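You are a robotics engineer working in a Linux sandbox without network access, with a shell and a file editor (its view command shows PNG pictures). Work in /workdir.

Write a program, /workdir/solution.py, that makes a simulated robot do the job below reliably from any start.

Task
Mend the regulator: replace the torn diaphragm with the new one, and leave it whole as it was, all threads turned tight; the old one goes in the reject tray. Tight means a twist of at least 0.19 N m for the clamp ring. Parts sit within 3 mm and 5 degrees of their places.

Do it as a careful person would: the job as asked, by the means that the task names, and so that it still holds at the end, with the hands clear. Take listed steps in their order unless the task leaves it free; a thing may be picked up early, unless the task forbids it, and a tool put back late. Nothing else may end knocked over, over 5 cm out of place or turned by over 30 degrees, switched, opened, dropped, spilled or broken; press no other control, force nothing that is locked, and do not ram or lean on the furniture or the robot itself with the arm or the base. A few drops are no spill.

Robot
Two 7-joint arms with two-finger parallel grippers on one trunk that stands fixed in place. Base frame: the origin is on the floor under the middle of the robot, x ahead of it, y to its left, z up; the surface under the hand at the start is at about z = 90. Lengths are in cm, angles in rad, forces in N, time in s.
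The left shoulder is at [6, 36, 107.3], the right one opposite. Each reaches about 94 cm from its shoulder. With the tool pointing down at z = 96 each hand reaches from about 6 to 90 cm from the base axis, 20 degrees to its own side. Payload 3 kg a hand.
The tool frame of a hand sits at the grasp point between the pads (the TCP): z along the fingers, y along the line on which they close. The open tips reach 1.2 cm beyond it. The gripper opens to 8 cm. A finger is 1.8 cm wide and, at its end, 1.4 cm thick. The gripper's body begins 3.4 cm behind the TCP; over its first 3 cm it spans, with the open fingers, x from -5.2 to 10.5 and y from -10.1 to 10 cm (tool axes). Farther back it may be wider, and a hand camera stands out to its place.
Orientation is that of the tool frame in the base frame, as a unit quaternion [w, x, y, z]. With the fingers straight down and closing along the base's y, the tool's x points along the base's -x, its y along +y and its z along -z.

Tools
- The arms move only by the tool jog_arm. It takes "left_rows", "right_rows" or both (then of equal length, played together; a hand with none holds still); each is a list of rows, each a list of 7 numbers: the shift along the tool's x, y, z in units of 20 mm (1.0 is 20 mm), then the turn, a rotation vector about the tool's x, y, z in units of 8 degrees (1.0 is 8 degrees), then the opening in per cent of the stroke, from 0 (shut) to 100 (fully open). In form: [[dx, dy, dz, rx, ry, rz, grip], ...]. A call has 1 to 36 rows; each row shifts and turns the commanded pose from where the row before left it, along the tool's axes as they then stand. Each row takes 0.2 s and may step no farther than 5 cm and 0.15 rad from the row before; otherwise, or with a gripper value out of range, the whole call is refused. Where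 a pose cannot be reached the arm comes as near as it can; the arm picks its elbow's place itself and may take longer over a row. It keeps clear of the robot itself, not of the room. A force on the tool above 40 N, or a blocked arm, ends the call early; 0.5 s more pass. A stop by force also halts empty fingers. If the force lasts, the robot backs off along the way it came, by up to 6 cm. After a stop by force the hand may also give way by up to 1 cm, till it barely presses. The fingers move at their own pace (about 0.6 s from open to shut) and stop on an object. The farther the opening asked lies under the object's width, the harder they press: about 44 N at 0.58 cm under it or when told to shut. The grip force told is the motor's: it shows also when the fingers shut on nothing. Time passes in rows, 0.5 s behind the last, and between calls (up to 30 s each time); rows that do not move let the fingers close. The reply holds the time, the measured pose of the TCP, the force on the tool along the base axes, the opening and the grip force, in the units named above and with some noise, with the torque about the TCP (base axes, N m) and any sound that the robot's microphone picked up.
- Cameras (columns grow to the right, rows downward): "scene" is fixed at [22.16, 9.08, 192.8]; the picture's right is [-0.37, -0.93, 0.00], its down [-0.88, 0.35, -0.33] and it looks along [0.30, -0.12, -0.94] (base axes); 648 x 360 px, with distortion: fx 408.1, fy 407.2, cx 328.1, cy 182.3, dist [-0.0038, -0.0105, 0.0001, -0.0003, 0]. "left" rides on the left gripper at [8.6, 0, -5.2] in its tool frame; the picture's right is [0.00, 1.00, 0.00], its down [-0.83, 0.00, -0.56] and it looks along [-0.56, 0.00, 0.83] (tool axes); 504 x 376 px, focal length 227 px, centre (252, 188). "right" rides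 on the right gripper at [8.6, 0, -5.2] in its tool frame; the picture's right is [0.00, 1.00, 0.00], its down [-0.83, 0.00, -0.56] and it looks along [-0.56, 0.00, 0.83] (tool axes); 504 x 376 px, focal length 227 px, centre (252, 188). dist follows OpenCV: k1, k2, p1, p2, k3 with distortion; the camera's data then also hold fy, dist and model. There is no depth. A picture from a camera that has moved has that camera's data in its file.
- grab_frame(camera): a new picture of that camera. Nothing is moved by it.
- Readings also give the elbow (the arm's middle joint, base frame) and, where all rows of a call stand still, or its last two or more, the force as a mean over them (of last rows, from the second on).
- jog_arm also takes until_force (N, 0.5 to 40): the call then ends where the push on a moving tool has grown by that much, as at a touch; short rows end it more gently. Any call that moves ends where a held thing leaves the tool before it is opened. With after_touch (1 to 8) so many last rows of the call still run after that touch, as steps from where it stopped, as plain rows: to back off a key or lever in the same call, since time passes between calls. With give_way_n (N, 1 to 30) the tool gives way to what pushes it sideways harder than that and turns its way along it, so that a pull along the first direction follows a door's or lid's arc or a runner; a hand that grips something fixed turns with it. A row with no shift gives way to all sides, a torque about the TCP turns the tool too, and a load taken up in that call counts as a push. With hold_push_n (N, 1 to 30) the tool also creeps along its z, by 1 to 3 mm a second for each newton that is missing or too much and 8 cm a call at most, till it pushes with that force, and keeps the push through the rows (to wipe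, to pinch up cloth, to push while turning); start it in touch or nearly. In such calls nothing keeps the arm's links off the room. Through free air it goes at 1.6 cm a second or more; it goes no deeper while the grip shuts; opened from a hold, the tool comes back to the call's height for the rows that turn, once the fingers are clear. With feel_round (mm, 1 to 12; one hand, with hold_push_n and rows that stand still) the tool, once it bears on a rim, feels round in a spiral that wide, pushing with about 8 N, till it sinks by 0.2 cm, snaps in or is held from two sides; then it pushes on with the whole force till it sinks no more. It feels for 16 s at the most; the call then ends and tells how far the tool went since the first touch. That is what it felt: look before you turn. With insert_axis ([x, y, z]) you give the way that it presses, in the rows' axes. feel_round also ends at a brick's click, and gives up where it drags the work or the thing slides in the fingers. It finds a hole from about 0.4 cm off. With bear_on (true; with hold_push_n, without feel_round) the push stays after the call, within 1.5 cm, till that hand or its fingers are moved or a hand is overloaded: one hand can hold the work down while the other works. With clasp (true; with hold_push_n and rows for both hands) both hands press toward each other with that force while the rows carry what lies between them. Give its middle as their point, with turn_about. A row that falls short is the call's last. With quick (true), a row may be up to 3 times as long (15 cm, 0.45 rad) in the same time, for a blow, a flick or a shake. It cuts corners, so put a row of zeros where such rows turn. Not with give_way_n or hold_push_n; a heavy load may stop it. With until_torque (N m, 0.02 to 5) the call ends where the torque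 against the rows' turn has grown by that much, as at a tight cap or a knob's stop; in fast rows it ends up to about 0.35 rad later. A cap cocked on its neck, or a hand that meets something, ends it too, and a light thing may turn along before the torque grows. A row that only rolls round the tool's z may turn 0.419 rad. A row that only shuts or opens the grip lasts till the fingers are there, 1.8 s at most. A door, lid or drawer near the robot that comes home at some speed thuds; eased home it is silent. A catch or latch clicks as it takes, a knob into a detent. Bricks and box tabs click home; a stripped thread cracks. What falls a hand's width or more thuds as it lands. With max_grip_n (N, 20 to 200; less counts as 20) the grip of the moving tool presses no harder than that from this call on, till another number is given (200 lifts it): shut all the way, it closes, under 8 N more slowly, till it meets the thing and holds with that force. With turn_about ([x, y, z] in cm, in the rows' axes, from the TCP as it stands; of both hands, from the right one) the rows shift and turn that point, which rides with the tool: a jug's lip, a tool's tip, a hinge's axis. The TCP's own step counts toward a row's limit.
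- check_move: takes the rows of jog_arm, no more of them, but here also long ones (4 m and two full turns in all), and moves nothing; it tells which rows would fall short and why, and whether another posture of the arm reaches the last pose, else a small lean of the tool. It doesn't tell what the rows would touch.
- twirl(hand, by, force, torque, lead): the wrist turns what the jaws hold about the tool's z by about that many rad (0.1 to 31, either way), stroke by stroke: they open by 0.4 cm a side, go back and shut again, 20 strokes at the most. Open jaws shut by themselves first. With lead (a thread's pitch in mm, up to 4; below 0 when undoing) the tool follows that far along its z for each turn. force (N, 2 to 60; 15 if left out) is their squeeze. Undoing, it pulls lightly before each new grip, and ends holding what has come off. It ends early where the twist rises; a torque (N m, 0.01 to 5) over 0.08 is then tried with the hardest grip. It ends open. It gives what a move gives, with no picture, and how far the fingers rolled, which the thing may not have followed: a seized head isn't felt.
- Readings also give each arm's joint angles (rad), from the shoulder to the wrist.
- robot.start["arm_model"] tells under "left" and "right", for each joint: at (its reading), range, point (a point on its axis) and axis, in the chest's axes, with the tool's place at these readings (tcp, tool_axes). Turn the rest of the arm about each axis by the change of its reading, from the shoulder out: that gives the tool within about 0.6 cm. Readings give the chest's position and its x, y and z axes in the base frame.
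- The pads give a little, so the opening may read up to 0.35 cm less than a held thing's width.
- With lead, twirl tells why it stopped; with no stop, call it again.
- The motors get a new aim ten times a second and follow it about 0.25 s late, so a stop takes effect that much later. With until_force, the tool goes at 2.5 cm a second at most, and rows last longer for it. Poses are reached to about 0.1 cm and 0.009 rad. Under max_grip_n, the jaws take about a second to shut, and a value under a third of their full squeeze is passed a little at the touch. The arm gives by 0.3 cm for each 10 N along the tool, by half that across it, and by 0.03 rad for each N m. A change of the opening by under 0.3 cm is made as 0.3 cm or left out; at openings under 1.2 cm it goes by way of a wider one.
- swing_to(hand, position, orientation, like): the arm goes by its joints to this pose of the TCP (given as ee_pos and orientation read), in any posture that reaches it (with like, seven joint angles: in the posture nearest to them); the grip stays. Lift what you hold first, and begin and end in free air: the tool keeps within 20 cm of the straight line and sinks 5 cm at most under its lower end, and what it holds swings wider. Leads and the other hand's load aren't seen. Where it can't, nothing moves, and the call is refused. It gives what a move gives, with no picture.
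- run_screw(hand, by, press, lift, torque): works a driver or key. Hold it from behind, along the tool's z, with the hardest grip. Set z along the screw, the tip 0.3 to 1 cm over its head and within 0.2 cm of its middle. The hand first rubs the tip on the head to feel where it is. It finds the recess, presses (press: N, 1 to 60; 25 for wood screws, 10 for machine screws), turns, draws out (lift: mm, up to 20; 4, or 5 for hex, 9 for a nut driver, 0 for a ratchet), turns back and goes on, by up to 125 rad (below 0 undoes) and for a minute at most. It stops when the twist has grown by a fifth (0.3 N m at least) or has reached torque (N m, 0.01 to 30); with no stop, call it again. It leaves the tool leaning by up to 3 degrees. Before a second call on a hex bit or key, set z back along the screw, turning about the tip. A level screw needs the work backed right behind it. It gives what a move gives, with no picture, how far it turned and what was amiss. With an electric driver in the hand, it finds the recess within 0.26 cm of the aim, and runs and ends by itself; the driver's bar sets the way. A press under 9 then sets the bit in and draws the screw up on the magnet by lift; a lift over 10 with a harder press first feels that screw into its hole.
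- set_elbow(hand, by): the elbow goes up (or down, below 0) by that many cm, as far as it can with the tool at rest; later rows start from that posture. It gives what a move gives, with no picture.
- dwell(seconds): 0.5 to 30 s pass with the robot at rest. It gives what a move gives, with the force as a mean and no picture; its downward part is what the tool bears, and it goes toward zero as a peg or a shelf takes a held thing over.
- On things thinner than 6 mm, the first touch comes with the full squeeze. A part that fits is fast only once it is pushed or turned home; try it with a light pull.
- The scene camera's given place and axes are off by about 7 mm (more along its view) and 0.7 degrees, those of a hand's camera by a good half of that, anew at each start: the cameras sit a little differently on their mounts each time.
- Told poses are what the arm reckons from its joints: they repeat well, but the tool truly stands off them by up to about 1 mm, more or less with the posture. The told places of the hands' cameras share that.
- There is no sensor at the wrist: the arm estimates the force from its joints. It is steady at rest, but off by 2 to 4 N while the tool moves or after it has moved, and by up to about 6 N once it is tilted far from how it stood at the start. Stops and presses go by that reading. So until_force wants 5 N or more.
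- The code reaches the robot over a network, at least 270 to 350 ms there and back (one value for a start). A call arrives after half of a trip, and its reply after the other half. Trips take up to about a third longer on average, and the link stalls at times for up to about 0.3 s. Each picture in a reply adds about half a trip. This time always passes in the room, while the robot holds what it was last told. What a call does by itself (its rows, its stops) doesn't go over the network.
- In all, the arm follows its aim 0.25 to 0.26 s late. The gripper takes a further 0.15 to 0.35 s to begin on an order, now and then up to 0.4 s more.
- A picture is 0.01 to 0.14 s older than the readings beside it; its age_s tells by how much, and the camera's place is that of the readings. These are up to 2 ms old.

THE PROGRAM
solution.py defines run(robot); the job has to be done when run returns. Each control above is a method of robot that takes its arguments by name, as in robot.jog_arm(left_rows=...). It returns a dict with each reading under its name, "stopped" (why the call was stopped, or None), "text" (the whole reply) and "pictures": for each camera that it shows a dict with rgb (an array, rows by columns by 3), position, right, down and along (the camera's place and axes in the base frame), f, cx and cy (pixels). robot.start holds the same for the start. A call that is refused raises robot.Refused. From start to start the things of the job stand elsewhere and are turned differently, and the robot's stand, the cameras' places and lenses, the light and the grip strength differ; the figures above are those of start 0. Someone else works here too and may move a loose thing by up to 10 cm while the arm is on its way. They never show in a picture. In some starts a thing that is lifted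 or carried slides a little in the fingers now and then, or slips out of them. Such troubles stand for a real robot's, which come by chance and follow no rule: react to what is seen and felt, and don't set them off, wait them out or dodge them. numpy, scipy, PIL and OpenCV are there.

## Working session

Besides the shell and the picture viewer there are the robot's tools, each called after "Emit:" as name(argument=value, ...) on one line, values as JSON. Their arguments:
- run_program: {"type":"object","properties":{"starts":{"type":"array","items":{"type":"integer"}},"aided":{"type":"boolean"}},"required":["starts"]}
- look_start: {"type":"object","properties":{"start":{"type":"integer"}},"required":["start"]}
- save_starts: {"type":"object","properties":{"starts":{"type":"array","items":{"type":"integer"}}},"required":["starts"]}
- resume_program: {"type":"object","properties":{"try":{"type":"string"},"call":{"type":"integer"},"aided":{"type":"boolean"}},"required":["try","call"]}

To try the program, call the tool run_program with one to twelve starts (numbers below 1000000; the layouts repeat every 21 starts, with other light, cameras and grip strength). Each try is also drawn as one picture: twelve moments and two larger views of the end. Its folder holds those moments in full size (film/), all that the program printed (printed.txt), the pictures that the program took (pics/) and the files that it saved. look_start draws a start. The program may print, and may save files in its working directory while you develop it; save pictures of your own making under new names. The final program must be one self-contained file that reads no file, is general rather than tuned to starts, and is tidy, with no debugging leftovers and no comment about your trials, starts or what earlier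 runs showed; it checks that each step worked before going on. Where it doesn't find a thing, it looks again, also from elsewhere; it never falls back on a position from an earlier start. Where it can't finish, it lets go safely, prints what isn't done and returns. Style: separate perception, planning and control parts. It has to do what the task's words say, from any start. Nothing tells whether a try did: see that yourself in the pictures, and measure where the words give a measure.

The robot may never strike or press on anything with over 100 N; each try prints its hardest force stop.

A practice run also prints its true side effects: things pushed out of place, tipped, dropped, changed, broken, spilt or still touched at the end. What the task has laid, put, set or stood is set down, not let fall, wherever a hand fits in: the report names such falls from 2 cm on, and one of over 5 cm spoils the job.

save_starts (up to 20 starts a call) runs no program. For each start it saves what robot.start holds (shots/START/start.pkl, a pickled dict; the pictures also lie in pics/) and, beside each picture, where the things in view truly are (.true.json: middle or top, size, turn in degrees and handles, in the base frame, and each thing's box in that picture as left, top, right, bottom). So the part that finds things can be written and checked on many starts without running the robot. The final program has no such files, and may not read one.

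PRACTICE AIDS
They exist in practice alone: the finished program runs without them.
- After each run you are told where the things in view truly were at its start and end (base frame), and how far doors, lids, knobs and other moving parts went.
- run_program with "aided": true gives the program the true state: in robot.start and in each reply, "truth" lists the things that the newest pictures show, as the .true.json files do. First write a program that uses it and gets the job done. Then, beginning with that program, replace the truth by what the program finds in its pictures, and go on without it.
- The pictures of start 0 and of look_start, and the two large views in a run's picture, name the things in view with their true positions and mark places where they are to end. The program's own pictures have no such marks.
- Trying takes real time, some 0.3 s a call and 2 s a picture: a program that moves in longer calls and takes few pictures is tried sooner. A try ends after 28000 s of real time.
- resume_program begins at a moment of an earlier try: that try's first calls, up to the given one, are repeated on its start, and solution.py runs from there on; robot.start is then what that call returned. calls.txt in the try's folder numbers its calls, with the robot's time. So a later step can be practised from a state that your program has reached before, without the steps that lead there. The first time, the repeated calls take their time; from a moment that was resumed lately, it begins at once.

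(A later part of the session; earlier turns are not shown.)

```bash
cd /workdir; cat src/a_head.py src/b_parts.py src/c_see.py
```

```text
"""Replace the torn diaphragm of a pressure regulator.

The left hand turns the clamp ring from the side and takes the old diaphragm to the tray.
The right hand lifts the parts off, sets them on the bench and puts them back.
Lengths are in cm and angles in degrees, in the robot's base frame.
"""
import re
from contextlib import contextmanager, suppress
from dataclasses import dataclass, field, replace
from functools import lru_cache, partial
from itertools import combinations, islice, product

import cv2
import numpy as np
from scipy.spatial.transform import Rotation

# ======================================================================================
# Geometry and the things of the job
# ======================================================================================

BENCH = 90.0
UP = np.array([0.0, 0.0, 1.0])


class Unfinished(Exception):
    """The job cannot go on."""


class Setback(Unfinished):
    """A step went wrong in a way that a new look and a new try may mend."""


class Beyond(Unfinished):
    """This hand does not reach the part; the other one may."""


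def unit(vector):
    return vector / np.linalg.norm(vector)


def turn(axis, degrees):
    return Rotation.from_rotvec(np.radians(degrees) * np.asarray(axis, float)).as_matrix()


def heading(degrees):
    return np.array([np.cos(np.radians(degrees)), np.sin(np.radians(degrees)), 0.0])


def bearing(vector):
    return float(np.degrees(np.arctan2(vector[1], vector[0])))


def angle_between(a, b):
    return float(np.degrees(np.arccos(np.clip(np.dot(a, b), -1.0, 1.0))))


def at_height(point, z):
    return np.array([point[0], point[1], z])


@dataclass
class Pose:
    """Place of a round part: the middle of its foot and the direction of its axis."""
    foot: np.ndarray
    axis: np.ndarray = field(default_factory=UP.copy)

    @property
    def tilt(self):
        return angle_between(self.axis, UP)

    def point(self, height):
        return self.foot + height * self.axis

    def to_tool(self, position, rotation):
        return Pose(rotation.T @ (self.foot - position), rotation.T @ self.axis)

    def to_base(self, position, rotation):
        return Pose(position + rotation @ self.foot, rotation @ self.axis)


@dataclass(frozen=True)
class Stance:
    """Pose of a tool: pointing down, its camera looking along the azimuth, then swung that way by the tilt."""
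    position: np.ndarray
    azimuth: float = 0.0
    tilt: float = 0.0

    @property
    def rotation(self):
        return turn(UP, self.azimuth) @ turn([0, 1, 0], -self.tilt) @ np.diag([-1.0, 1.0, -1.0])

    def at(self, position):
        return replace(self, position=position)

    def raised(self, by):
        return self.at(self.position + by * UP)

    def path_to(self, goal, step, turn_step=7.0):
        """Evenly spaced stances up to the goal."""
        shift, spin, swing = goal.position - self.position, goal.azimuth - self.azimuth, goal.tilt - self.tilt
        count = int(np.ceil(max(np.linalg.norm(shift) / step, np.hypot(spin, swing) / turn_step, 1.0)))
        return [Stance(self.position + share * shift, self.azimuth + share * spin, self.tilt + share * swing)
                for share in np.arange(1, count + 1) / count]


@dataclass(frozen=True, eq=False)
class Body:
    """A convex piece of a round part: its colour and the (radius, height) circles that span it."""
    colour: str
    circles: tuple

    @property
    def middle(self):
        return (self.circles[0][1] + self.circles[-1][1]) / 2

    def raised(self, by):
        return Body(self.colour, tuple((radius, height + by) for radius, height in self.circles))


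@dataclass(frozen=True, eq=False)
class Part:
    name: str
    bodies: tuple       # what the camera sees of it, topmost first
    height: float
    radius: float
    seat: float         # height of its foot over the bench when it is in the regulator
    lead: float         # how far over the seat it is still clear of what it goes over or into
    grip: float         # height of the grasp point over its foot
    width: float        # the jaws' opening when they hold it there
    squeeze: float      # how hard they press, in N
    hover: float        # height over its foot from which the hand looks at it
    waist: tuple        # (height, width) at which it is taken when it has fallen over
    steady: float       # the lean from which it still falls back onto its foot
    reversible: bool = False    # whether either end may be its foot
    sought_by: int = -1
    unseen: tuple = ()          # bodies that take up room but do not help to find it

    @property
    def key(self):
        """The body by which the part is sought."""
        return self.bodies[self.sought_by]


LIGHT_SQUEEZE, FULL_SQUEEZE = 20.0, 200.0

STEM = Body("brass", ((0.38, 0.65), (0.38, 1.84), (0.28, 1.94)))
COLLAR = Body("brass", ((0.93, 0.47), (0.9, 0.6)))
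WASHER = Body("steel", ((1.4, 0.25), (1.4, 0.4)))
RUBBER = ((2.21, 0.0), (2.21, 0.24))
KNOB = Body("orange", ((1.595, 6.64), (1.57, 8.3)))
SHOULDERS = Body("black", ((1.86, 3.6), (1.86, 5.7), (1.2, 6.6)))
NECK = Body("black", ((1.86, 1.45), (1.86, 5.7)))
CLAMP_RING = Body("steel", ((3.0, 0.0), (3.0, 1.45)))
PIN = Body("brass", ((0.42, 1.45), (0.42, 2.0), (0.32, 2.1)))
DISC = Body("brass", ((1.37, 0.69), (1.37, 1.35), (1.27, 1.45)))
UNDER_PIN = Body("brass", ((0.32, 0.0), (0.42, 0.1), (0.42, 0.69)))
WIDE_COILS = Body("blue", ((1.22, -0.08), (1.34, 0.04), (1.34, 3.33), (1.22, 3.45)))
THIN_COILS = Body("red", ((0.67, -0.04), (0.75, 0.04), (0.75, 3.1), (0.67, 3.18)))

BONNET = Part("bonnet", (KNOB,), height=8.3, radius=3.0, seat=7.8, lead=6.1, grip=5.35, width=3.72,
              squeeze=FULL_SQUEEZE, hover=12.5, waist=(4.9, 3.72), steady=25.0, sought_by=0, unseen=(NECK, CLAMP_RING))
PLATE = Part("spring plate", (PIN, DISC, UNDER_PIN), height=2.1, radius=1.37, seat=10.8, lead=1.8, grip=1.8, width=2.72,
             squeeze=LIGHT_SQUEEZE, hover=6.5, waist=(1.07, 2.72), steady=12.0, reversible=True, sought_by=1)
WIDE = Part("wide spring", (WIDE_COILS,), height=3.4, radius=1.35, seat=8.0, lead=4.2, grip=1.9, width=2.68,
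            squeeze=LIGHT_SQUEEZE, hover=8.0, waist=(2.4, 2.68), steady=30.0, reversible=True)
THIN = Part("thin spring", (THIN_COILS,), height=3.1, radius=0.75, seat=8.25, lead=2.2, grip=1.8, width=1.52,
            squeeze=LIGHT_SQUEEZE, hover=7.5, waist=(2.2, 1.52), steady=20.0, reversible=True)
TORN = Part("torn diaphragm", (STEM, COLLAR, WASHER, Body("brown", RUBBER)), height=1.9, radius=2.2, seat=7.6, lead=2.2,
            grip=2.05, width=0.76, squeeze=FULL_SQUEEZE, hover=7.5, waist=(0.12, 4.4), steady=70.0)
NEW = replace(TORN, name="new diaphragm", bodies=(STEM, COLLAR, WASHER, Body("black", RUBBER)))

# From above, the knob alone tells where the bonnet stands, but not which way it has fallen.
FALLEN_BONNET = replace(BONNET, bodies=(KNOB, SHOULDERS))

# The plate may stay on the wide spring and be carried with it.
PLATE_RISE = PLATE.seat - WIDE.seat
CAPPED = replace(WIDE, bodies=(PIN.raised(PLATE_RISE), DISC.raised(PLATE_RISE), WIDE_COILS),
                 height=PLATE_RISE + PLATE.height)


def forms(part, fallen=False):
    """The shapes in which the part may be seen."""
    if part is WIDE:
        return CAPPED, WIDE
    return (FALLEN_BONNET if fallen and part is BONNET else part,)


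# Half depth, half width and height of the things that stay where they are.
BASE = np.array([5.5, 7.5, 1.2])
TRAY = np.array([5.5, 7.0, 3.0])
TRAY_FLOOR = 0.4
LEAFLET = np.array([9.65, 21.0, 26.5])
REGULATOR = (BASE, (1.2, 6.0, 6.2), (5.2, 2.1, 7.2), (3.0, 3.0, 7.2), (2.2, 2.2, 8.35))   # base, pipes, gauge, body, cup


# ======================================================================================
# Perception
# ======================================================================================

CAMERA_PLACE = np.array([8.65, 0.0, -5.2])
CAMERA_AXES = np.array([[0.0, -0.8268, -0.5625], [1.0, 0.0, 0.0], [0.0, -0.5625, 0.8268]])

# Weights on red, green and blue under which each colour stands out from what is around it.
CONTRAST = {
    "orange": (1.0, 0.0, -1.0),
    "brass": (0.7, 0.3, -1.0),
    "red": (1.0, -1.0, 0.0),
    "blue": (-1.0, 0.0, 1.0),
    "brown": (0.0, -0.3, -0.7),
    "black": (-0.33, -0.33, -0.33),
    "steel": (0.0, 0.2, 0.5),
}

# Ranges of hue, saturation and brightness.
SHADES = {
    "orange": ((11, 29), (0.6, 1.0), (0.6, 9.0)),
    "brass": ((33, 60), (0.36, 1.0), (0.3, 9.0)),
    "red": ((-16, 11), (0.42, 1.0), (0.2, 9.0)),
    "blue": ((217, 250), (0.5, 1.0), (0.2, 9.0)),
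    "navy": ((198, 222), (0.28, 0.65), (0.25, 1.1)),
    "brown": ((12, 35), (0.24, 0.62), (0.22, 1.4)),
    "black": ((-60, 300), (0.0, 0.4), (0.0, 0.42)),
    "white": ((-60, 300), (0.0, 0.22), (1.28, 9.0)),
    "grey": ((-60, 300), (0.0, 0.2), (0.5, 9.0)),
}


class View:
    """A hand camera's picture, balanced so that the bench is grey of brightness one."""

    def __init__(self, picture, opening, cast, mount):
        rgb = cv2.GaussianBlur(picture["rgb"].astype(np.float32), (0, 0), 0.6) / cast
        self.rgb = (rgb / np.median(rgb)).astype(np.float32)
        self.hsv = cv2.cvtColor(self.rgb, cv2.COLOR_RGB2HSV)
        self.hsv[..., 0] = (self.hsv[..., 0] + 60) % 360 - 60
        self.focal, self.centre = picture["f"], np.array([picture["cx"], picture["cy"]]) - 0.5
        self.opening = opening
        self.told_place = np.array(picture["position"], float)
        self.told_axes = np.column_stack([picture[name] for name in ("right", "down", "along")])
        self.tool_rotation = self.told_axes @ CAMERA_AXES.T
        self.tool_position = self.told_place - self.tool_rotation @ CAMERA_PLACE
        self.remount(mount)
        self.masks = {}
        self.fingers = np.zeros(rgb.shape[:2], np.uint8)
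        for box in finger_boxes(opening):
            self.paint(self.fingers, self.tool_position + np.array(list(product(*box.T))) @ self.tool_rotation.T)

    def remount(self, mount):
        """Correct the told camera pose by a shift and a turn (degrees) in the camera's axes."""
        self.place = self.told_place + self.told_axes @ mount[:3]
        self.axes = self.told_axes @ Rotation.from_rotvec(np.radians(mount[3:])).as_matrix()

    def project(self, points):
        local = (points - self.place) @ self.axes
        return self.centre + self.focal * local[..., :2] / np.maximum(local[..., 2:], 0.5)

    def on_level(self, pixels, z):
        """Where the rays through these pixels meet the height z."""
        flat = (np.asarray(pixels, float) - self.centre) / self.focal
        rays = np.concatenate([flat, np.ones_like(flat[..., :1])], axis=-1) @ self.axes.T
        return self.place + rays * (z - self.place[2]) / np.minimum(rays[..., 2:], -1e-3)

    def shows(self, points):
        """Which points lie in the picture and are not behind a finger."""
        pixels = self.project(points)
        seen = np.all((pixels > 2) & (pixels < np.array(self.rgb.shape[1::-1]) - 3), axis=-1)
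        eye = (self.place - self.tool_position) @ self.tool_rotation
        rays = (points - self.place) @ self.tool_rotation + 1e-9
        for low, high in finger_boxes(self.opening):
            first, second = (low - eye) / rays, (high - eye) / rays
            enter, leave = np.minimum(first, second).max(axis=-1), np.maximum(first, second).min(axis=-1)
            seen &= ~((enter < leave) & (enter < 1.0))
        return seen

    def contrast(self, colour):
        return self.rgb @ np.array(CONTRAST[colour], np.float32)

    def mask(self, colour):
        """The pixels of this colour, with the gaps between a spring's coils closed."""
        if colour not in self.masks:
            low, high = np.array(SHADES[colour]).T
            mask = np.all((self.hsv >= low) & (self.hsv <= high), axis=-1).astype(np.uint8)
            kernel = cv2.getStructuringElement(cv2.MORPH_ELLIPSE, (7, 7) if colour in ("red", "blue") else (3, 3))
            self.masks[colour] = cv2.morphologyEx(mask, cv2.MORPH_CLOSE, kernel) * (self.fingers == 0)
        return self.masks[colour]

    def patches(self, colour):
        """The convex outlines of the patches of this colour, largest patch first."""
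        found = cv2.findContours(self.mask(colour), cv2.RETR_EXTERNAL, cv2.CHAIN_APPROX_SIMPLE)[0]
        found = sorted((patch for patch in found if cv2.contourArea(patch) > 15), key=cv2.contourArea, reverse=True)
        return [cv2.convexHull(patch)[:, 0].astype(np.float32) for patch in found]

    def paint(self, image, points, value=1):
        """Fill the hull of the points, as seen from here, into the image."""
        corners = np.round(np.clip(self.project(points), -2000, 2000) * 16).astype(np.int32)
        cv2.fillConvexPoly(image, cv2.convexHull(corners), value, shift=4)
        return image


def finger_boxes(opening):
    """The two fingers as boxes in the tool frame: a pad and a stem that slants outward."""
    boxes = []
    for low, high, inner, outer in ((-0.6, 1.2, 0.0, 1.4), (-1.9, -0.6, 0.4, 2.6), (-3.4, -1.9, 1.2, 3.8)):
        inner, outer = inner + opening / 2, outer + opening / 2
        boxes += [((-0.9, inner, low), (0.9, outer, high)), ((-0.9, -outer, low), (0.9, -inner, high))]
    return np.array(boxes)


def sample(image, pixels):
    pixels = pixels.astype(np.float32).reshape(-1, pixels.shape[-2], 2)
    return cv2.remap(image, pixels, None, cv2.INTER_LINEAR, borderMode=cv2.BORDER_REPLICATE)


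def frame_of(pose):
    """The smallest turn that takes the upward direction to the part's axis."""
    hinge = np.cross(UP, pose.axis)
    return turn(unit(hinge + [1e-9, 0.0, 0.0]), pose.tilt)


@lru_cache(maxsize=None)
def surface(body):
    around = np.linspace(0, 2 * np.pi, 48, endpoint=False)
    return np.vstack([np.column_stack([r * np.cos(around), r * np.sin(around), np.full(48, h)])
                      for r, h in body.circles])


def front_to_back(view, part, pose):
    over = (view.place - pose.point(part.key.middle)) @ pose.axis > 0
    return part.bodies if over else part.bodies[::-1]


def outlines(view, part, pose):
    """Per body: points of its visible outline in the part's frame, their pixels and outward normals."""
    frame, covers, result = frame_of(pose), [], []
    for body in front_to_back(view, part, pose):
        local = surface(body)
        pixels = view.project(pose.foot + local @ frame.T)
        hull = cv2.convexHull(pixels.astype(np.float32), returnPoints=False).ravel()
        hull = np.append(hull, hull[0])
        run = np.append(0, np.cumsum(np.linalg.norm(np.diff(pixels[hull], axis=0), axis=1)))
        marks = np.linspace(0, run[-1], int(np.clip(run[-1] / 2.5, 16, 120)), endpoint=False)
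        points = np.column_stack([np.interp(marks, run, local[hull, i]) for i in range(3)])
        world = pose.foot + points @ frame.T
        edge = view.project(world)
        along = np.roll(edge, -1, axis=0) - np.roll(edge, 1, axis=0)
        normals = along[:, ::-1] * [1, -1] / (np.linalg.norm(along, axis=1, keepdims=True) + 1e-9)
        keep = view.shows(world)
        for cover in covers:
            keep &= np.array([cv2.pointPolygonTest(cover, (float(u), float(v)), True) < -1.5 for u, v in edge])
        covers.append(pixels[hull].astype(np.float32))
        if keep.any():
            result.append((body, points[keep], edge[keep], normals[keep]))
    return result


def find_edges(image, pixels, normals, reach):
    """Along each normal, the offset of the steepest fall of the image and how steep it is."""
    offsets = np.arange(-reach - 1.0, reach + 1.01, 0.5)
    profile = sample(image, pixels[:, None] + offsets[:, None] * normals[:, None])
    fall = profile[:, :-2] - profile[:, 2:]
    offsets = offsets[1:-1]
    best = 1 + np.argmax(fall[:, 1:-1] * (1 - 0.4 * (offsets[1:-1] / reach) ** 2), axis=1)
    before, peak, after = (fall[np.arange(len(best)), best + i] for i in (-1, 0, 1))
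    between = np.clip(0.5 * (after - before) / np.maximum(2 * peak - before - after, 1e-6), -1, 1)
    return offsets[best] + 0.5 * between, peak


def fit_outlines(arrange, spread, reaches=(6, 3, 2, 1.5)):
    """Fit parameters so that the outlines of parts meet the edges in the pictures.

    arrange(parameters) yields (view, part, pose); spread is how far each parameter may stray from zero.
    Returns the parameters and the share of the outline that an edge supports.
    """
    values, support = np.zeros(len(spread)), 0.0
    for reach in reaches:
        matches = []
        for index, (view, part, pose) in enumerate(arrange(values)):
            for body, points, pixels, normals in outlines(view, part, pose):
                offsets, steep = find_edges(view.contrast(body.colour), pixels, normals, reach)
                weight = np.clip((steep - 0.015) / 0.06, 0.0, 1.0)
                matches.append((index, points, normals, pixels + offsets[:, None] * normals, weight))
        if not matches:
            return values, 0.0

        def misses(trial):
            placed = {i: (view, pose.foot, frame_of(pose)) for i, (view, _, pose) in enumerate(arrange(trial))}
            gaps = []
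            for i, points, normals, edges, _ in matches:
                view, foot, frame = placed[i]
                gaps.append(np.sum((view.project(foot + points @ frame.T) - edges) * normals, axis=1))
            return np.concatenate(gaps)

        weights = np.concatenate([match[-1] for match in matches])
        slopes = np.column_stack([(misses(values + 1e-3 * step) - misses(values)) / 1e-3 for step in np.eye(len(values))])
        gaps, change = misses(values), np.zeros(len(values))
        for _ in range(8):
            trust = weights / (1 + ((gaps + slopes @ change) / (0.3 * reach)) ** 2)
            prior = 1.0 / np.square(spread)
            normal = (slopes.T * trust) @ slopes + np.diag(prior)
            change = -np.linalg.solve(normal, (slopes.T * trust) @ gaps + prior * values)
        values = values + change
        support = float(np.mean(weights * (np.abs(misses(values)) < 1.0)))
    return values, support
```

```bash
cd /workdir; cat src/d_find.py src/e_plan.py
```

```text
@dataclass
class Sighting:
    part: Part
    pose: Pose
    likeness: float


def best_of(sightings):
    return max(filter(None, sightings), key=lambda sighting: sighting.likeness, default=None)


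def centre_of(outline):
    moments = cv2.moments(outline)
    return np.array([moments["m10"], moments["m01"]]) / max(moments["m00"], 1e-6)


def regions(view, part, pose):
    """Per colour, the pixels in which the part would show it."""
    colours = list(dict.fromkeys(body.colour for body in part.bodies))
    labels, frame = np.zeros_like(view.fingers), frame_of(pose)
    for body in front_to_back(view, part, pose)[::-1]:
        view.paint(labels, pose.foot + surface(body) @ frame.T, 1 + colours.index(body.colour))
    labels[view.fingers > 0] = 0
    return labels, colours


def likeness(view, part, pose):
    """From 0 to 1: how well the picture's colours fill the part's shape there and end with it."""
    labels, colours = regions(view, part, pose)
    left, top, width, height = cv2.boundingRect(labels)
    if width * height < 20:
        return 0.0
    rim = 2 + min(width, height) // 6
    window = np.s_[max(top - rim, 0):top + height + rim, max(left - rim, 0):left + width + rim]
    labels = labels[window]
    near = cv2.dilate(labels, cv2.getStructuringElement(cv2.MORPH_ELLIPSE, (2 * rim + 1, 2 * rim + 1))) > 0
    shares, weights = [], []
    for index, colour in enumerate(colours, 1):
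        if colour in SHADES:
            due, seen = labels == index, near & (view.mask(colour)[window] > 0)
            shares.append(np.sum(due & seen) / max(np.sum(due | seen), 1))
            weights.append(np.sqrt(np.sum(due | seen)) + 1e-6)
    return float(np.average(shares, weights=weights))


def size_fits(view, part, outline, point):
    """Whether the patch is about as large as the part's key body would look with its middle at the point."""
    upright = point - part.key.middle * UP + surface(part.key)
    due = cv2.contourArea(cv2.convexHull(view.project(upright).astype(np.float32)))
    return 0.25 * due < cv2.contourArea(outline) < 3.0 * due


def candidates(view, part, level):
    """The middles of the patches that could be the part's key body, were the part standing on that level."""
    for outline in view.patches(part.key.colour):
        point = view.on_level(centre_of(outline), level + part.key.middle)
        if size_fits(view, part, outline, point):
            yield point


def find_standing(view, part, foot, within):
    """The best match for the part standing on the level of the given foot, at most so far from it."""
    body, guesses = part.key, [foot]
    for target in candidates(view, part, foot[2]):
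        guess = target - body.middle * UP
        labels, colours = regions(view, part, Pose(guess))
        shown = cv2.findNonZero((labels == 1 + colours.index(body.colour)).astype(np.uint8))
        if shown is not None and len(shown) > 15 and np.linalg.norm(guess - foot) < within + 1.0:
            guesses.append(guess + target - view.on_level(centre_of(cv2.convexHull(shown)), target[2]))
    guess = max(guesses, key=lambda at: likeness(view, part, Pose(at)))
    shift, _ = fit_outlines(lambda xy: [(view, part, Pose(guess + [*xy, 0.0]))], [0.5, 0.5])
    pose = Pose(guess + [*shift, 0.0])
    return Sighting(part, pose, likeness(view, part, pose))


def find_in_hand(view, part, hold):
    """The held part's pose in the tool frame, free to have slid along its axis and swung between the pads."""
    def slid(values):
        swing = turn([0, 1, 0], values[2])
        return Pose(swing @ hold.point(values[0]) + [0.0, values[1], 0.0], swing @ hold.axis)

    def seen(values):
        return view, part, slid(values).to_base(view.tool_position, view.tool_rotation)

    drop = max(np.arange(-2.0, 0.5, 0.1), key=lambda by: likeness(*seen([by, 0.0, 0.0])) - 0.03 * abs(by))
    first = np.array([drop, 0.0, 0.0])
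    values = first + fit_outlines(lambda change: [seen(first + change)], [0.3, 0.1, 1.0])[0]
    return Sighting(part, slid(values), likeness(*seen(values)))


def crossings(views, part):
    """Points at which two of the pictures agree on a patch of the part's colour and size."""
    levels = BENCH + np.arange(0.0, 18.0, 0.2)[:, None]
    patches = [(view, view.patches(part.key.colour)[:40]) for view in views]
    points = []
    for (first, outlines_here), (second, outlines_there) in combinations([pair for pair in patches if pair[1]], 2):
        centres = np.array([centre_of(outline) for outline in outlines_there])
        for outline in outlines_here:
            ray = first.on_level(np.tile(centre_of(outline), (len(levels), 1)), levels)
            gaps = np.linalg.norm(second.project(ray)[:, None] - centres, axis=2)
            for index in np.flatnonzero(gaps.min(axis=0) < 9.0):
                point = ray[np.argmin(gaps[:, index])]
                if (size_fits(first, part, outline, point) and size_fits(second, part, outlines_there[index], point)
                        and all(np.linalg.norm(point - known) > 0.4 for known in points)):
                    points.append(point)
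    return points


def find_lying(views, part, wanted, possible):
    """The best match for the part in any attitude, where wanted(point) and possible(pose) hold."""
    middle = part.key.middle
    axes = [UP, -UP] + [turn(heading(azimuth), tilt) @ UP for tilt in (35, 62, 90, 118, 145)
                        for azimuth in range(0, 360, 24)]

    def rate(pose):
        return Sighting(part, pose, float(np.mean(sorted(likeness(view, part, pose) for view in views)[-2:])))

    def refine(pose):
        def moved(values):
            axis = frame_of(pose) @ unit(np.array([*np.radians(values[3:]), 1.0]))
            return Pose(pose.point(middle) + values[:3] - middle * axis, axis)
        return moved(fit_outlines(lambda values: [(view, part, moved(values)) for view in views],
                                  [0.5, 0.5, 0.5, 15.0, 15.0], (6, 4, 3, 2, 1.5))[0])

    poses = [Pose(point - middle * axis, axis) for point in filter(wanted, crossings(views, part)) for axis in axes]
    rough = sorted(map(rate, filter(possible, poses)), key=lambda sighting: -sighting.likeness)
    return best_of(map(rate, filter(possible, (refine(sighting.pose) for sighting in rough[:6]))))


@dataclass
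class Box:
    """A thing with a rectangular footprint: its middle on the bench and the bearing of its shorter sides."""
    centre: np.ndarray
    azimuth: float


def whole(view, outline):
    return outline.min() > 1 and np.all(outline.max(axis=0) < np.array(view.fingers.shape[::-1]) - 2)


def find_knob(views):
    """The foot of the bonnet in the regulator, from the orange knob on it."""
    found = [find_standing(view, BONNET, point - KNOB.middle * UP, 1.0)
             for view in views for point in candidates(view, BONNET, BENCH + BONNET.seat)]
    found = [sighting for sighting in found if sighting.likeness > 0.7 and has_base(views, sighting.pose.foot)]
    return best_of(found).pose.foot if found else None


def base_pixels(view, point):
    """The navy pixels of the regulator's base plate, as places around the given point."""
    rows, columns = np.nonzero(cv2.erode(view.mask("navy"), np.ones((2, 2), np.uint8)))
    places = view.on_level(np.column_stack([columns, rows]), BENCH + BASE[2]) - point
    return places[np.linalg.norm(places[:, :2], axis=1) < np.hypot(*BASE[:2]) + 0.5, :2]


def has_base(views, point):
    return any(len(base_pixels(view, point)) > 300 for view in views)


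def find_base(views, axis):
    places = np.vstack([base_pixels(view, axis) for view in views])

    def covered(azimuth):
        return np.sum(np.all(np.abs(places @ turn(UP, azimuth)[:2, :2]) < BASE[:2], axis=1))

    azimuths = np.arange(-90, 90, 2)
    counts = np.array([covered(azimuth) for azimuth in azimuths], float)
    return Box(axis, float(azimuths[np.argmax(counts)]))


def find_tray(views):
    for view in views:
        for outline in view.patches("red")[:3]:
            rim = view.on_level(outline, BENCH + TRAY[2])[:, :2].astype(np.float32)
            centre, sides, angle = cv2.minAreaRect(rim)
            if whole(view, outline) and np.all(np.abs(np.sort(sides) - 2 * TRAY[:2]) < 3.0):
                return Box(at_height(centre, BENCH), angle + 90.0 * (sides[0] > sides[1]))
    return None


def leaflet_front(across, up):
    """Points of the leaflet's leaning front, in its own frame; up runs from 0 at the foot to 1 at the top."""
    return np.array([(-LEAFLET[0] * (1 - s), y, LEAFLET[2] * s) for y in across for s in up])


def find_leaflet(views, axis):
    """The leaflet behind the regulator: white on its front and not white just around it."""
    half = LEAFLET[1]
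    across, up = np.linspace(1 - half, half - 1, 11), np.linspace(0.03, 0.7, 6)
    inside = np.vstack([leaflet_front(across, up), leaflet_front(across, [0.03])])
    around = np.vstack([leaflet_front([-half - 1, half + 1], up), leaflet_front(across, [-0.03])])

    def white(points):
        shares = []
        for view in views:
            pixels = view.project(points)
            seen = cv2.remap((view.fingers == 0).astype(np.uint8), pixels.astype(np.float32), None, cv2.INTER_NEAREST)
            shares.append([(sample(view.mask("white"), pixels) * seen).sum(axis=1), seen.sum(axis=1)])
        hits, counts = np.sum(shares, axis=0)
        return hits / (counts + 5.0)

    def best(middle, xs, ys, azimuths):
        centres, rated = middle + np.array(list(product(xs, ys, [0.0])))[:, None], []
        for azimuth in azimuths:
            spin = turn(UP, azimuth).T
            scores = white(centres + inside @ spin) - white(centres + around @ spin)
            rated.append((scores.max(), Box(centres[np.argmax(scores), 0], azimuth)))
        return max(rated, key=lambda item: item[0])

    _, rough = best(axis, np.arange(10, 36, 1.5), np.arange(-44, 45, 2.0), range(-30, 31, 5))
    steps = np.arange(-4, 5)
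    score, fine = best(rough.centre, 0.4 * steps, 0.5 * steps, rough.azimuth + steps)
    return fine if score > 0.45 else None


def is_bare(views, spot, radius):
    """Whether one of the pictures shows nothing but the bench there."""
    rim = spot + radius * np.array([heading(azimuth) for azimuth in range(0, 360, 30)])
    for view in views:
        if view.shows(rim).all() and view.mask("grey")[view.paint(np.zeros_like(view.fingers), rim) > 0].mean() > 0.93:
            return True
    return False


def calibrate(views, foot):
    """Fit a hand camera's true mounting, and the regulator's axis, to its pictures of the knob."""
    def arrange(values):
        for view in views:
            view.remount(values[2:])
            yield view, BONNET, Pose(foot + [*values[:2], 0.0])

    values, support = fit_outlines(arrange, [1.0, 1.0, 0.4, 0.4, 1.0, 0.5, 0.5, 0.5], (40, 25, 12, 6, 3, 2, 1.5))
    return foot + [*values[:2], 0.0], values[2:], support


# ======================================================================================
# Planning
# ======================================================================================

SHOULDER = {"left": np.array([6.0, 36.0, 107.3]), "right": np.array([6.0, -36.0, 107.3])}
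WRIST_REACH = 68.5
EASY_SPIN = (-100, 100)     # how far the hand turns to either side of the arm
FULL_SPIN = (-110, 190)
TILTS = (0, 5, 10, 15, 20)
JAW_PLAY = 1.6      # how much wider than a part the jaws open around it
ROUTE_GAP = 1.5     # what a moving hand keeps from the obstacles
LEANING = 7.0       # a part that is tilted more than this does not stand

# Palm, camera and wrist as boxes in the tool frame.
HAND = np.array([((-5.2, -10.4, -12.0), (5.2, 10.4, -3.4)),
                 ((5.2, -4.5, -10.0), (10.5, 4.5, -3.6)),
                 ((-6.0, -6.0, -32.0), (6.0, 6.0, -12.0))])
HAND_CORNERS = np.array([corner for box in HAND for corner in product(*box.T)])


def outward(side, point):
    return bearing(point - SHOULDER[side])


def within_reach(side, stance, stretch=0.0):
    along = stance.rotation[:, 2]
    flange = stance.position - 20.7 * along - SHOULDER[side]
    return np.linalg.norm(flange - 8.8 * unit(flange - along * (flange @ along))) <= WRIST_REACH + stretch


def tips_below(tilt):
    """How far the lowest corner of the fingers lies under the grasp point."""
    return 1.2 * np.cos(np.radians(tilt)) + 0.9 * abs(np.sin(np.radians(tilt)))


def clearance(stance, opening, points, load=None):
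    """The gap between the hand, with its load, and the obstacle points; for its body also the bench."""
    boxes = np.concatenate([HAND, finger_boxes(opening)] + ([] if load is None else [[load]]))
    rotation = stance.rotation
    local = (points - stance.position) @ rotation
    local = local[np.all(np.abs(local[:, :2]) < 15.0, axis=1)][:, None]
    outside = np.maximum(boxes[:, 0] - local, local - boxes[:, 1])
    gaps = np.linalg.norm(np.maximum(outside, 0), axis=2) + np.minimum(outside.max(axis=2), 0)
    return min(gaps.min(initial=4.0), stance.position[2] + (HAND_CORNERS @ rotation[2]).min() - BENCH)


@lru_cache(maxsize=None)
def skin_of(part):
    rings = []
    for body in part.bodies + part.unseen:
        radii, heights = np.transpose(body.circles)
        steps = np.linspace(heights[0], heights[-1], int(heights[-1] - heights[0]) + 2)
        rings += [(radii.max(), height) for height in np.clip(steps, 0.0, part.height)]
    return surface(Body("", tuple(rings)))[::3]


def shape_points(part, pose):
    """Points on the skin of a part."""
    return pose.foot + skin_of(part) @ frame_of(pose).T


def box_points(box, half_x, half_y, top):
    """Points on the top and the sides of an upright block."""
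    xs, ys = (np.linspace(-half, half, int(2 * half / 1.2) + 2) for half in (half_x, half_y))
    points = np.array(list(product(xs, ys, np.arange(top, 0.5, -1.5))))
    skin = (points[:, 2] == top) | (np.abs(points[:, 0]) == half_x) | (np.abs(points[:, 1]) == half_y)
    return box.centre + points[skin] @ turn(UP, box.azimuth).T


class Layout:
    """Where things are, as far as they have been seen."""

    def __init__(self, base, tray, leaflet, views):
        self.base, self.tray, self.leaflet, self.views = base, tray, leaflet, views
        self.poses = {part: Pose(self.seat(part)) for part in (BONNET, PLATE, WIDE, THIN, TORN)}
        self.lost = {NEW: self.axis}    # the parts to be sought, with where they were last
        self.capped = True              # whether the plate is on the wide spring
        self.shunned = []               # spots of the bench that turned out to be taken
        self.failed = []                # stances from which a part could not be taken

    @property
    def axis(self):
        return self.base.centre

    def seat(self, part):
        return self.axis + part.seat * UP

    def note(self, part, pose, capped=False):
        self.poses[part] = pose
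        self.lost.pop(part, None)
        if part is WIDE:
            if capped:
                self.note(PLATE, Pose(pose.point(PLATE_RISE), pose.axis))
< truncated lines 331-354 >
...other.azimuth + 90) % 180 - 90) < 20 for other in self.failed)

    def form(self, part):
        return CAPPED if part is WIDE and self.capped else part

    def over_cup(self, point):
        return np.linalg.norm((point - self.axis)[:2]) < 3.0 and point[2] > BENCH + 6.0

    def in_tray(self, point):
        return np.all(np.abs((point - self.tray.centre) @ turn(UP, self.tray.azimuth)) < TRAY)

    def may_hide(self, part, point):
        """Whether the lost part could be there, and not merely something else of its colour."""
        x, y, z = (point - self.axis) @ turn(UP, self.base.azimuth)
        depth, side, height = (point - self.leaflet.centre) @ turn(UP, self.leaflet.azimuth)
        in_pipes = abs(x) < 1.5 and abs(y) < 7.0 and 3.0 < z < 6.8
        printed = abs(side) < LEAFLET[1] and depth > LEAFLET[0] * (height / LEAFLET[2] - 1) - 0.4
        ahead, left, _ = point - self.axis
        in_workplace = -22.0 < ahead < (20.0 if left < 12.0 else 9.0) and -70.0 < left < 34.0
        mistaken = any(np.linalg.norm(shape_points(other, pose) - point, axis=1).min() < other.radius * 0.8
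                       for other, pose in self.poses.items()
                       if part.key.colour in (body.colour for body in other.bodies + other.unseen))
        return in_workplace and not (in_pipes or printed or mistaken)

    def bears(self, part, pose):
        """Whether the part would rest on something in that pose."""
        bottom = shape_points(part, pose)[:, 2].min() - BENCH
        on_regulator = np.linalg.norm((pose.point(part.height / 2) - self.axis)[:2]) < 9.0
        return -0.9 < bottom < (13.0 if on_regulator else 1.3)

    def obstacles(self, but=None, cup=True):
        """Points to stay clear of, without one part and, for work in the cup, without the regulator."""
        front = leaflet_front(np.linspace(-LEAFLET[1], LEAFLET[1], 22), np.linspace(0, 1, 14))
        points = [self.leaflet.centre + front @ turn(UP, self.leaflet.azimuth).T]
        tray = box_points(self.tray, *TRAY)
        beyond = tray + 0.05 * (tray - self.tray.centre)
        points.append(tray[[not self.in_tray(at_height(point, BENCH)) for point in beyond]])
        if cup:
            points += [box_points(self.base, *size) for size in REGULATOR] + self.shunned
        for part, pose in self.poses.items():
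            carried = part is but or (part is PLATE and self.form(but) is CAPPED)
            if not carried and (cup or not self.over_cup(pose.foot)):
                points.append(shape_points(part, pose))
        return np.vstack(points)


def grasp(part, foot, azimuth, tilt):
    """The stance in which the jaws hold the part when it stands on this foot."""
    return Stance(foot + (part.grip + tips_below(tilt) - tips_below(0)) * UP, azimuth, tilt)


def rate_azimuths(side, stance, opening, rise, points, spin=EASY_SPIN):
    """Per azimuth that is clear and in reach: how good it is to come down to the stance from so far above it."""
    points, rates = points[np.linalg.norm(points - stance.position, axis=1) < 35.0], {}
    ahead = outward(side, stance.position)
    for azimuth in 10 * round(ahead / 10) + np.arange(spin[0], spin[1] + 1, 10):
        way = [replace(stance, azimuth=azimuth).raised(share * rise) for share in (0.0, 0.5, 1.0)]
        if within_reach(side, way[0]) and within_reach(side, way[-1]) and clearance(way[0], opening, points) > 0.0:
            gap = min(clearance(step, opening, points) for step in way)
            if gap > 0.0:
                rates[azimuth] = min(gap, 2.0) + 4 * min(gap - 0.4, 0) - abs(azimuth - ahead) / 200
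    return rates


def rate_grasps(layout, side, part, foot, tilt):
    points = layout.obstacles(but=part, cup=not layout.over_cup(foot))
    rates = rate_azimuths(side, grasp(part, foot, 0, tilt), part.width + JAW_PLAY, part.hover - part.grip, points)
    return {azimuth: rate - layout.has_failed(grasp(part, foot, azimuth, tilt)) for azimuth, rate in rates.items()}


@dataclass
class Carry:
    """How to move a standing part: one tilt for both ends, so that it stays upright."""
    rate: float
    tilt: float
    take_azimuth: float
    put_azimuth: float
    foot: np.ndarray


def plan_carry(layout, side, part, goals):
    """The best way to move the part to one of the goals, given as (preference, foot); None if there is no clear one."""
    plans, pose = [], layout.poses[part]
    for tilt in TILTS if pose.tilt < LEANING else ():
        takes = rate_grasps(layout, side, part, pose.foot, tilt)
        for preference, foot in goals if takes else ():
            puts = rate_grasps(layout, side, part, foot, tilt)
            plans += [Carry(preference + takes[a] + puts[b] - abs(a - b) / 500 - tilt / 20, tilt, a, b, foot)
                      for a, b in product(takes, puts) if part is not BONNET or a == b]
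        if any(plan.rate > goals[0][0] + 3.0 - tilt / 20 for plan in plans):
            break
    return max(plans, key=lambda plan: plan.rate, default=None)


def both_reach(part, foot):
    return all(reaches_part(side, part, foot) for side in SHOULDER)


def reaches_part(side, part, foot):
    return within_reach(side, grasp(part, foot, outward(side, foot), 10).raised(part.hover - part.grip))


def bare_spots(layout, part, forward, sideways, prefer):
    """Bare spots of the bench, at these offsets from the regulator, as (preference, foot) and best first."""
    points = layout.obstacles(but=part)
    points = points[points[:, 2] < BENCH + 9.0, :2]
    spots, chosen = [], []
    for offset in np.array(list(product(forward, sideways, [0.0]))):
        foot = layout.axis + offset
        room = np.linalg.norm(points - foot[:2], axis=1).min() - part.radius
        if room >= 2.5 and not layout.in_tray(foot):
            spots.append((prefer(offset, room), foot))
    for preference, foot in sorted(spots, key=lambda spot: -spot[0]):
        if all(np.linalg.norm(foot - other) > 3.0 for other in chosen) and is_bare(layout.views, foot, part.radius + 1.5):
            chosen.append(foot)
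            yield preference, foot


def parking_spots(layout, part, shared=False):
    """The best spots to set a part aside: to the right, the tall bonnet well away, or where both hands reach it."""
    def prefer(offset, room):
        distance = 36.0 if part is BONNET and not shared else 0.0
        return 0.5 * min(room, 6.0) - 0.04 * abs(np.linalg.norm(offset) - distance)

    spots = bare_spots(layout, part, np.arange(-9, 4, 2), np.arange(-44, 19 if shared else 0, 2), prefer)
    reached = partial(both_reach, part) if shared else partial(reaches_part, "right", part)
    spots = list(islice((spot for spot in spots if reached(spot[1])), 6))
    if not spots:
        raise Unfinished(f"there is no free spot for the {part.name}")
    return spots


def plan_route(side, start, goal, opening, points, load):
    """Corners of a way up, across and down that is clear of the obstacles and no higher than needed."""
    low, best = min(start.position[2], goal.position[2]), (-np.inf, None)
    for lift, pull in sorted(product(np.arange(0.0, 33.0, 1.5), (0.0, 7.0, 14.0)), key=sum):
        cost = (lift + pull) / 40
        if best[0] >= ROUTE_GAP - cost:
            break
        first, last = (end.raised(max(low + lift - end.position[2], 0.0)) for end in (start, goal))
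        middle = Stance((first.position + last.position) / 2 - [pull, 0.0, 0.0],
                        (first.azimuth + last.azimuth) / 2, (first.tilt + last.tilt) / 2)
        way = first.path_to(middle, 1.5, 10.0) + middle.path_to(last, 1.5, 10.0)
        if all(within_reach(side, stance, 2.5) for stance in way + [first]) or best[1] is None:
            rate = min(ROUTE_GAP, *(clearance(stance, opening, points, load) for stance in way)) - cost
            if rate > best[0]:
                best = (rate, [first, middle, last, goal] if pull else [first, last, goal])
    return best[1]


def viewpoint(layout, side, point, height, swing):
    """A clear stance from which the hand sees the point, about so high over it and turned by the swing."""
    points, ahead = layout.obstacles(), outward(side, point)
    ways = sorted(product(range(0, 21, 2), range(0, 25, 3), (1.0, 0.6)), key=lambda way: way[0] + way[1] - 20 * way[2])
    for rise, back, share in ways:
        for tilt in TILTS:
            stance = Stance(point + (height + rise) * UP - back * heading(ahead), ahead + share * swing, tilt)
            if within_reach(side, stance):
                if clearance(stance, 8.0, points) > 1.5:
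                    return stance
                break
    return None


def looks_around(point, height):
    """Looks at a point from three sides, each as (point, height, swing)."""
    return [(point, height, swing) for swing in (-55, 0, 55)]


def looks_along(layout, side, swing):
    """Overlapping looks along the bench, from its front edge to the leaflet."""
    offsets = (15, 0, -15, -30, -45) if side == "right" else (-5, 10, 25, 40)
    return [(layout.axis + [-14.0 + abs(swing) / 5, offset, 0.0], 26.0, swing) for offset in offsets]


def knob_looks(foot):
    """Stances around and over the knob, varied enough to calibrate the right hand's camera."""
    top = foot + BONNET.height * UP
    ahead, stances = outward("right", top), []
    for swing, offset in ((0, (0, 0, 10)), (-75, (0, 0, 4)), (-35, (-3, 0, 6)), (0, (0, 0, 4)),
                          (35, (2, 3, 6)), (75, (0, 0, 4)), (20, (0, -5, 8))):
        choices = (Stance(top + turn(UP, ahead + swing) @ offset - back * heading(ahead), ahead + swing, tilt)
                   for back, tilt in product(range(0, 30), (0, 10, 20)))
        stances.append(next(filter(lambda stance: within_reach("right", stance), choices), None))
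    return [stance for stance in stances if stance]


@dataclass
class Rescue:
    """How to take a part that has fallen over or stands in a tight spot, and at which tilt to set it down."""
    rate: float
    pose: Pose
    take: Stance
    widths: tuple   # the least and the most that the jaws may find between them
    put_tilt: float

    @property
    def start(self):
        return self.take.at(self.take.position - 5.0 * self.take.rotation[:, 2])


def resting_stance(part, hold, tilt):
    """The stance, over the origin, in which the held part just touches the bench."""
    stance = Stance(np.zeros(3), 0.0, tilt)
    return stance.raised(BENCH - shape_points(part, hold.to_base(stance.position, stance.rotation))[:, 2].min())


def most_upright(part, hold):
    """The tool's tilt at which the held part is set down most upright, and how far it then still leans."""
    def lean(tilt):
        return angle_between(Stance(np.zeros(3), 0.0, tilt).rotation @ hold.axis, UP)

    for tilt in sorted(range(-80, 50, 2), key=lean):
        stance = resting_stance(part, hold, tilt)
        if clearance(stance, 0.0, np.empty((0, 3))) > 0.25 and stance.position[2] - tips_below(tilt) > BENCH - 0.3:
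            return tilt, lean(tilt)
    return 0, lean(0)


def rescue_grasps(side, part, pose):
    """Stances all round the part, with the least and the most width that the jaws may find and what speaks against."""
    skin, ahead = shape_points(part, pose), outward(side, pose.foot)
    ground = max(skin[:, 2].min(), BENCH)
    height, width = part.waist if pose.tilt > 45 else (part.grip - 0.4, part.width)
    for spin, tilt, shift in product(range(0, 360, 15), range(-45, 30, 10), (0.0, -0.5, 0.5)):
        aside = (bearing(pose.axis) + spin - ahead - FULL_SPIN[0]) % 360 + FULL_SPIN[0]
        take = Stance(pose.point(height), ahead + aside, tilt)
        across, widths = take.rotation[:, 1], (width, width)
        if abs(across @ pose.axis) > 0.15:
            take, widths = take.at((skin.min(axis=0) + skin.max(axis=0)) / 2), (0.8, np.ptp(skin @ across))
        take = take.at(take.position - 0.4 * take.rotation[:, 2] + shift * heading(take.azimuth))
        take = take.raised(max(ground + 0.12 + tips_below(tilt) - take.position[2], 0.0))
        if aside < FULL_SPIN[1] and widths[1] < 6.5 and within_reach(side, take) and clearance(take, widths[1], skin) > -0.15:
            oblique = abs(np.sin(np.radians(2 * spin))) * (widths[0] < widths[1])
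            yield take, widths, abs(aside) / 300 + abs(tilt) / 200 + abs(shift) + oblique


def plan_rescues(layout, side, part):
    """Ways, best first, to carry the part into the open and, if it can be done, swing it upright on the way."""
    seen, points, plans = layout.poses[part], layout.obstacles(but=part), []
    points = points[np.linalg.norm(points - seen.foot, axis=1) < 30.0]
    flipped = [Pose(seen.point(part.height), -seen.axis)] if part.reversible and seen.tilt > 45 else []
    for pose in [seen] + flipped:
        for take, widths, cost in rescue_grasps(side, layout.form(part), pose):
            plan = Rescue(-4.0, pose, take, widths, take.tilt)
            gap = min(clearance(stance, widths[1] + JAW_PLAY, points) for stance in [take] + take.path_to(plan.start, 2.5))
            if gap < -0.6:
                continue
            if widths[0] == widths[1]:
                tilt, lean = most_upright(part, pose.to_tool(take.position, take.rotation))
                if lean < part.steady:
                    plan.put_tilt, plan.rate = tilt, -1.5 * lean / part.steady
            plan.rate += min(gap, 0.8) + 10 * min(gap - 0.1, 0) - cost - 3 * layout.has_failed(take)
            plans.append(plan)
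    for plan in sorted(plans, key=lambda plan: -plan.rate):
        hold = plan.pose.to_tool(plan.take.position, plan.take.rotation)
        if any(set_down_stances(layout, side, part, hold, plan.put_tilt)):
            yield plan


def set_down_stances(layout, side, part, hold, tilt):
    """Stances, best first, in which the held part just touches the bench in the open.

    A part that will still be lying goes near the front, its top to the robot, where the hand has room to right it.
    """
    carried = hold.to_base(np.zeros(3), Stance(np.zeros(3), 0.0, tilt).rotation)
    lying, period = carried.tilt > part.steady, 180 if part.reversible else 360

    def prefer(offset, room):
        return 0.5 * min(room, 8.0) - 0.02 * np.linalg.norm(offset) - 0.3 * abs(offset[0] + (12.0 if lying else 8.0))

    def suits(azimuth):
        return not lying or abs((azimuth + bearing(-carried.axis) + period / 2) % period - period / 2) < 35

    points = layout.obstacles(but=part)
    height = max(resting_stance(part, hold, tilt).position[2], BENCH + tips_below(tilt) + 0.1)
    for _, foot in bare_spots(layout, part, np.arange(-14, 5, 2), np.arange(-50, 19, 2), prefer):
        stance = Stance(at_height(foot, height), 0.0, tilt)
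        rates = rate_azimuths(side, stance, part.waist[1] + JAW_PLAY, 5.0, points, FULL_SPIN)
        ranked = sorted(filter(suits, rates), key=rates.get, reverse=True)
        for azimuth in ranked[:1] + [other for other in ranked if abs(other - ranked[0]) > 45][:1]:
            yield replace(stance, azimuth=azimuth)
```

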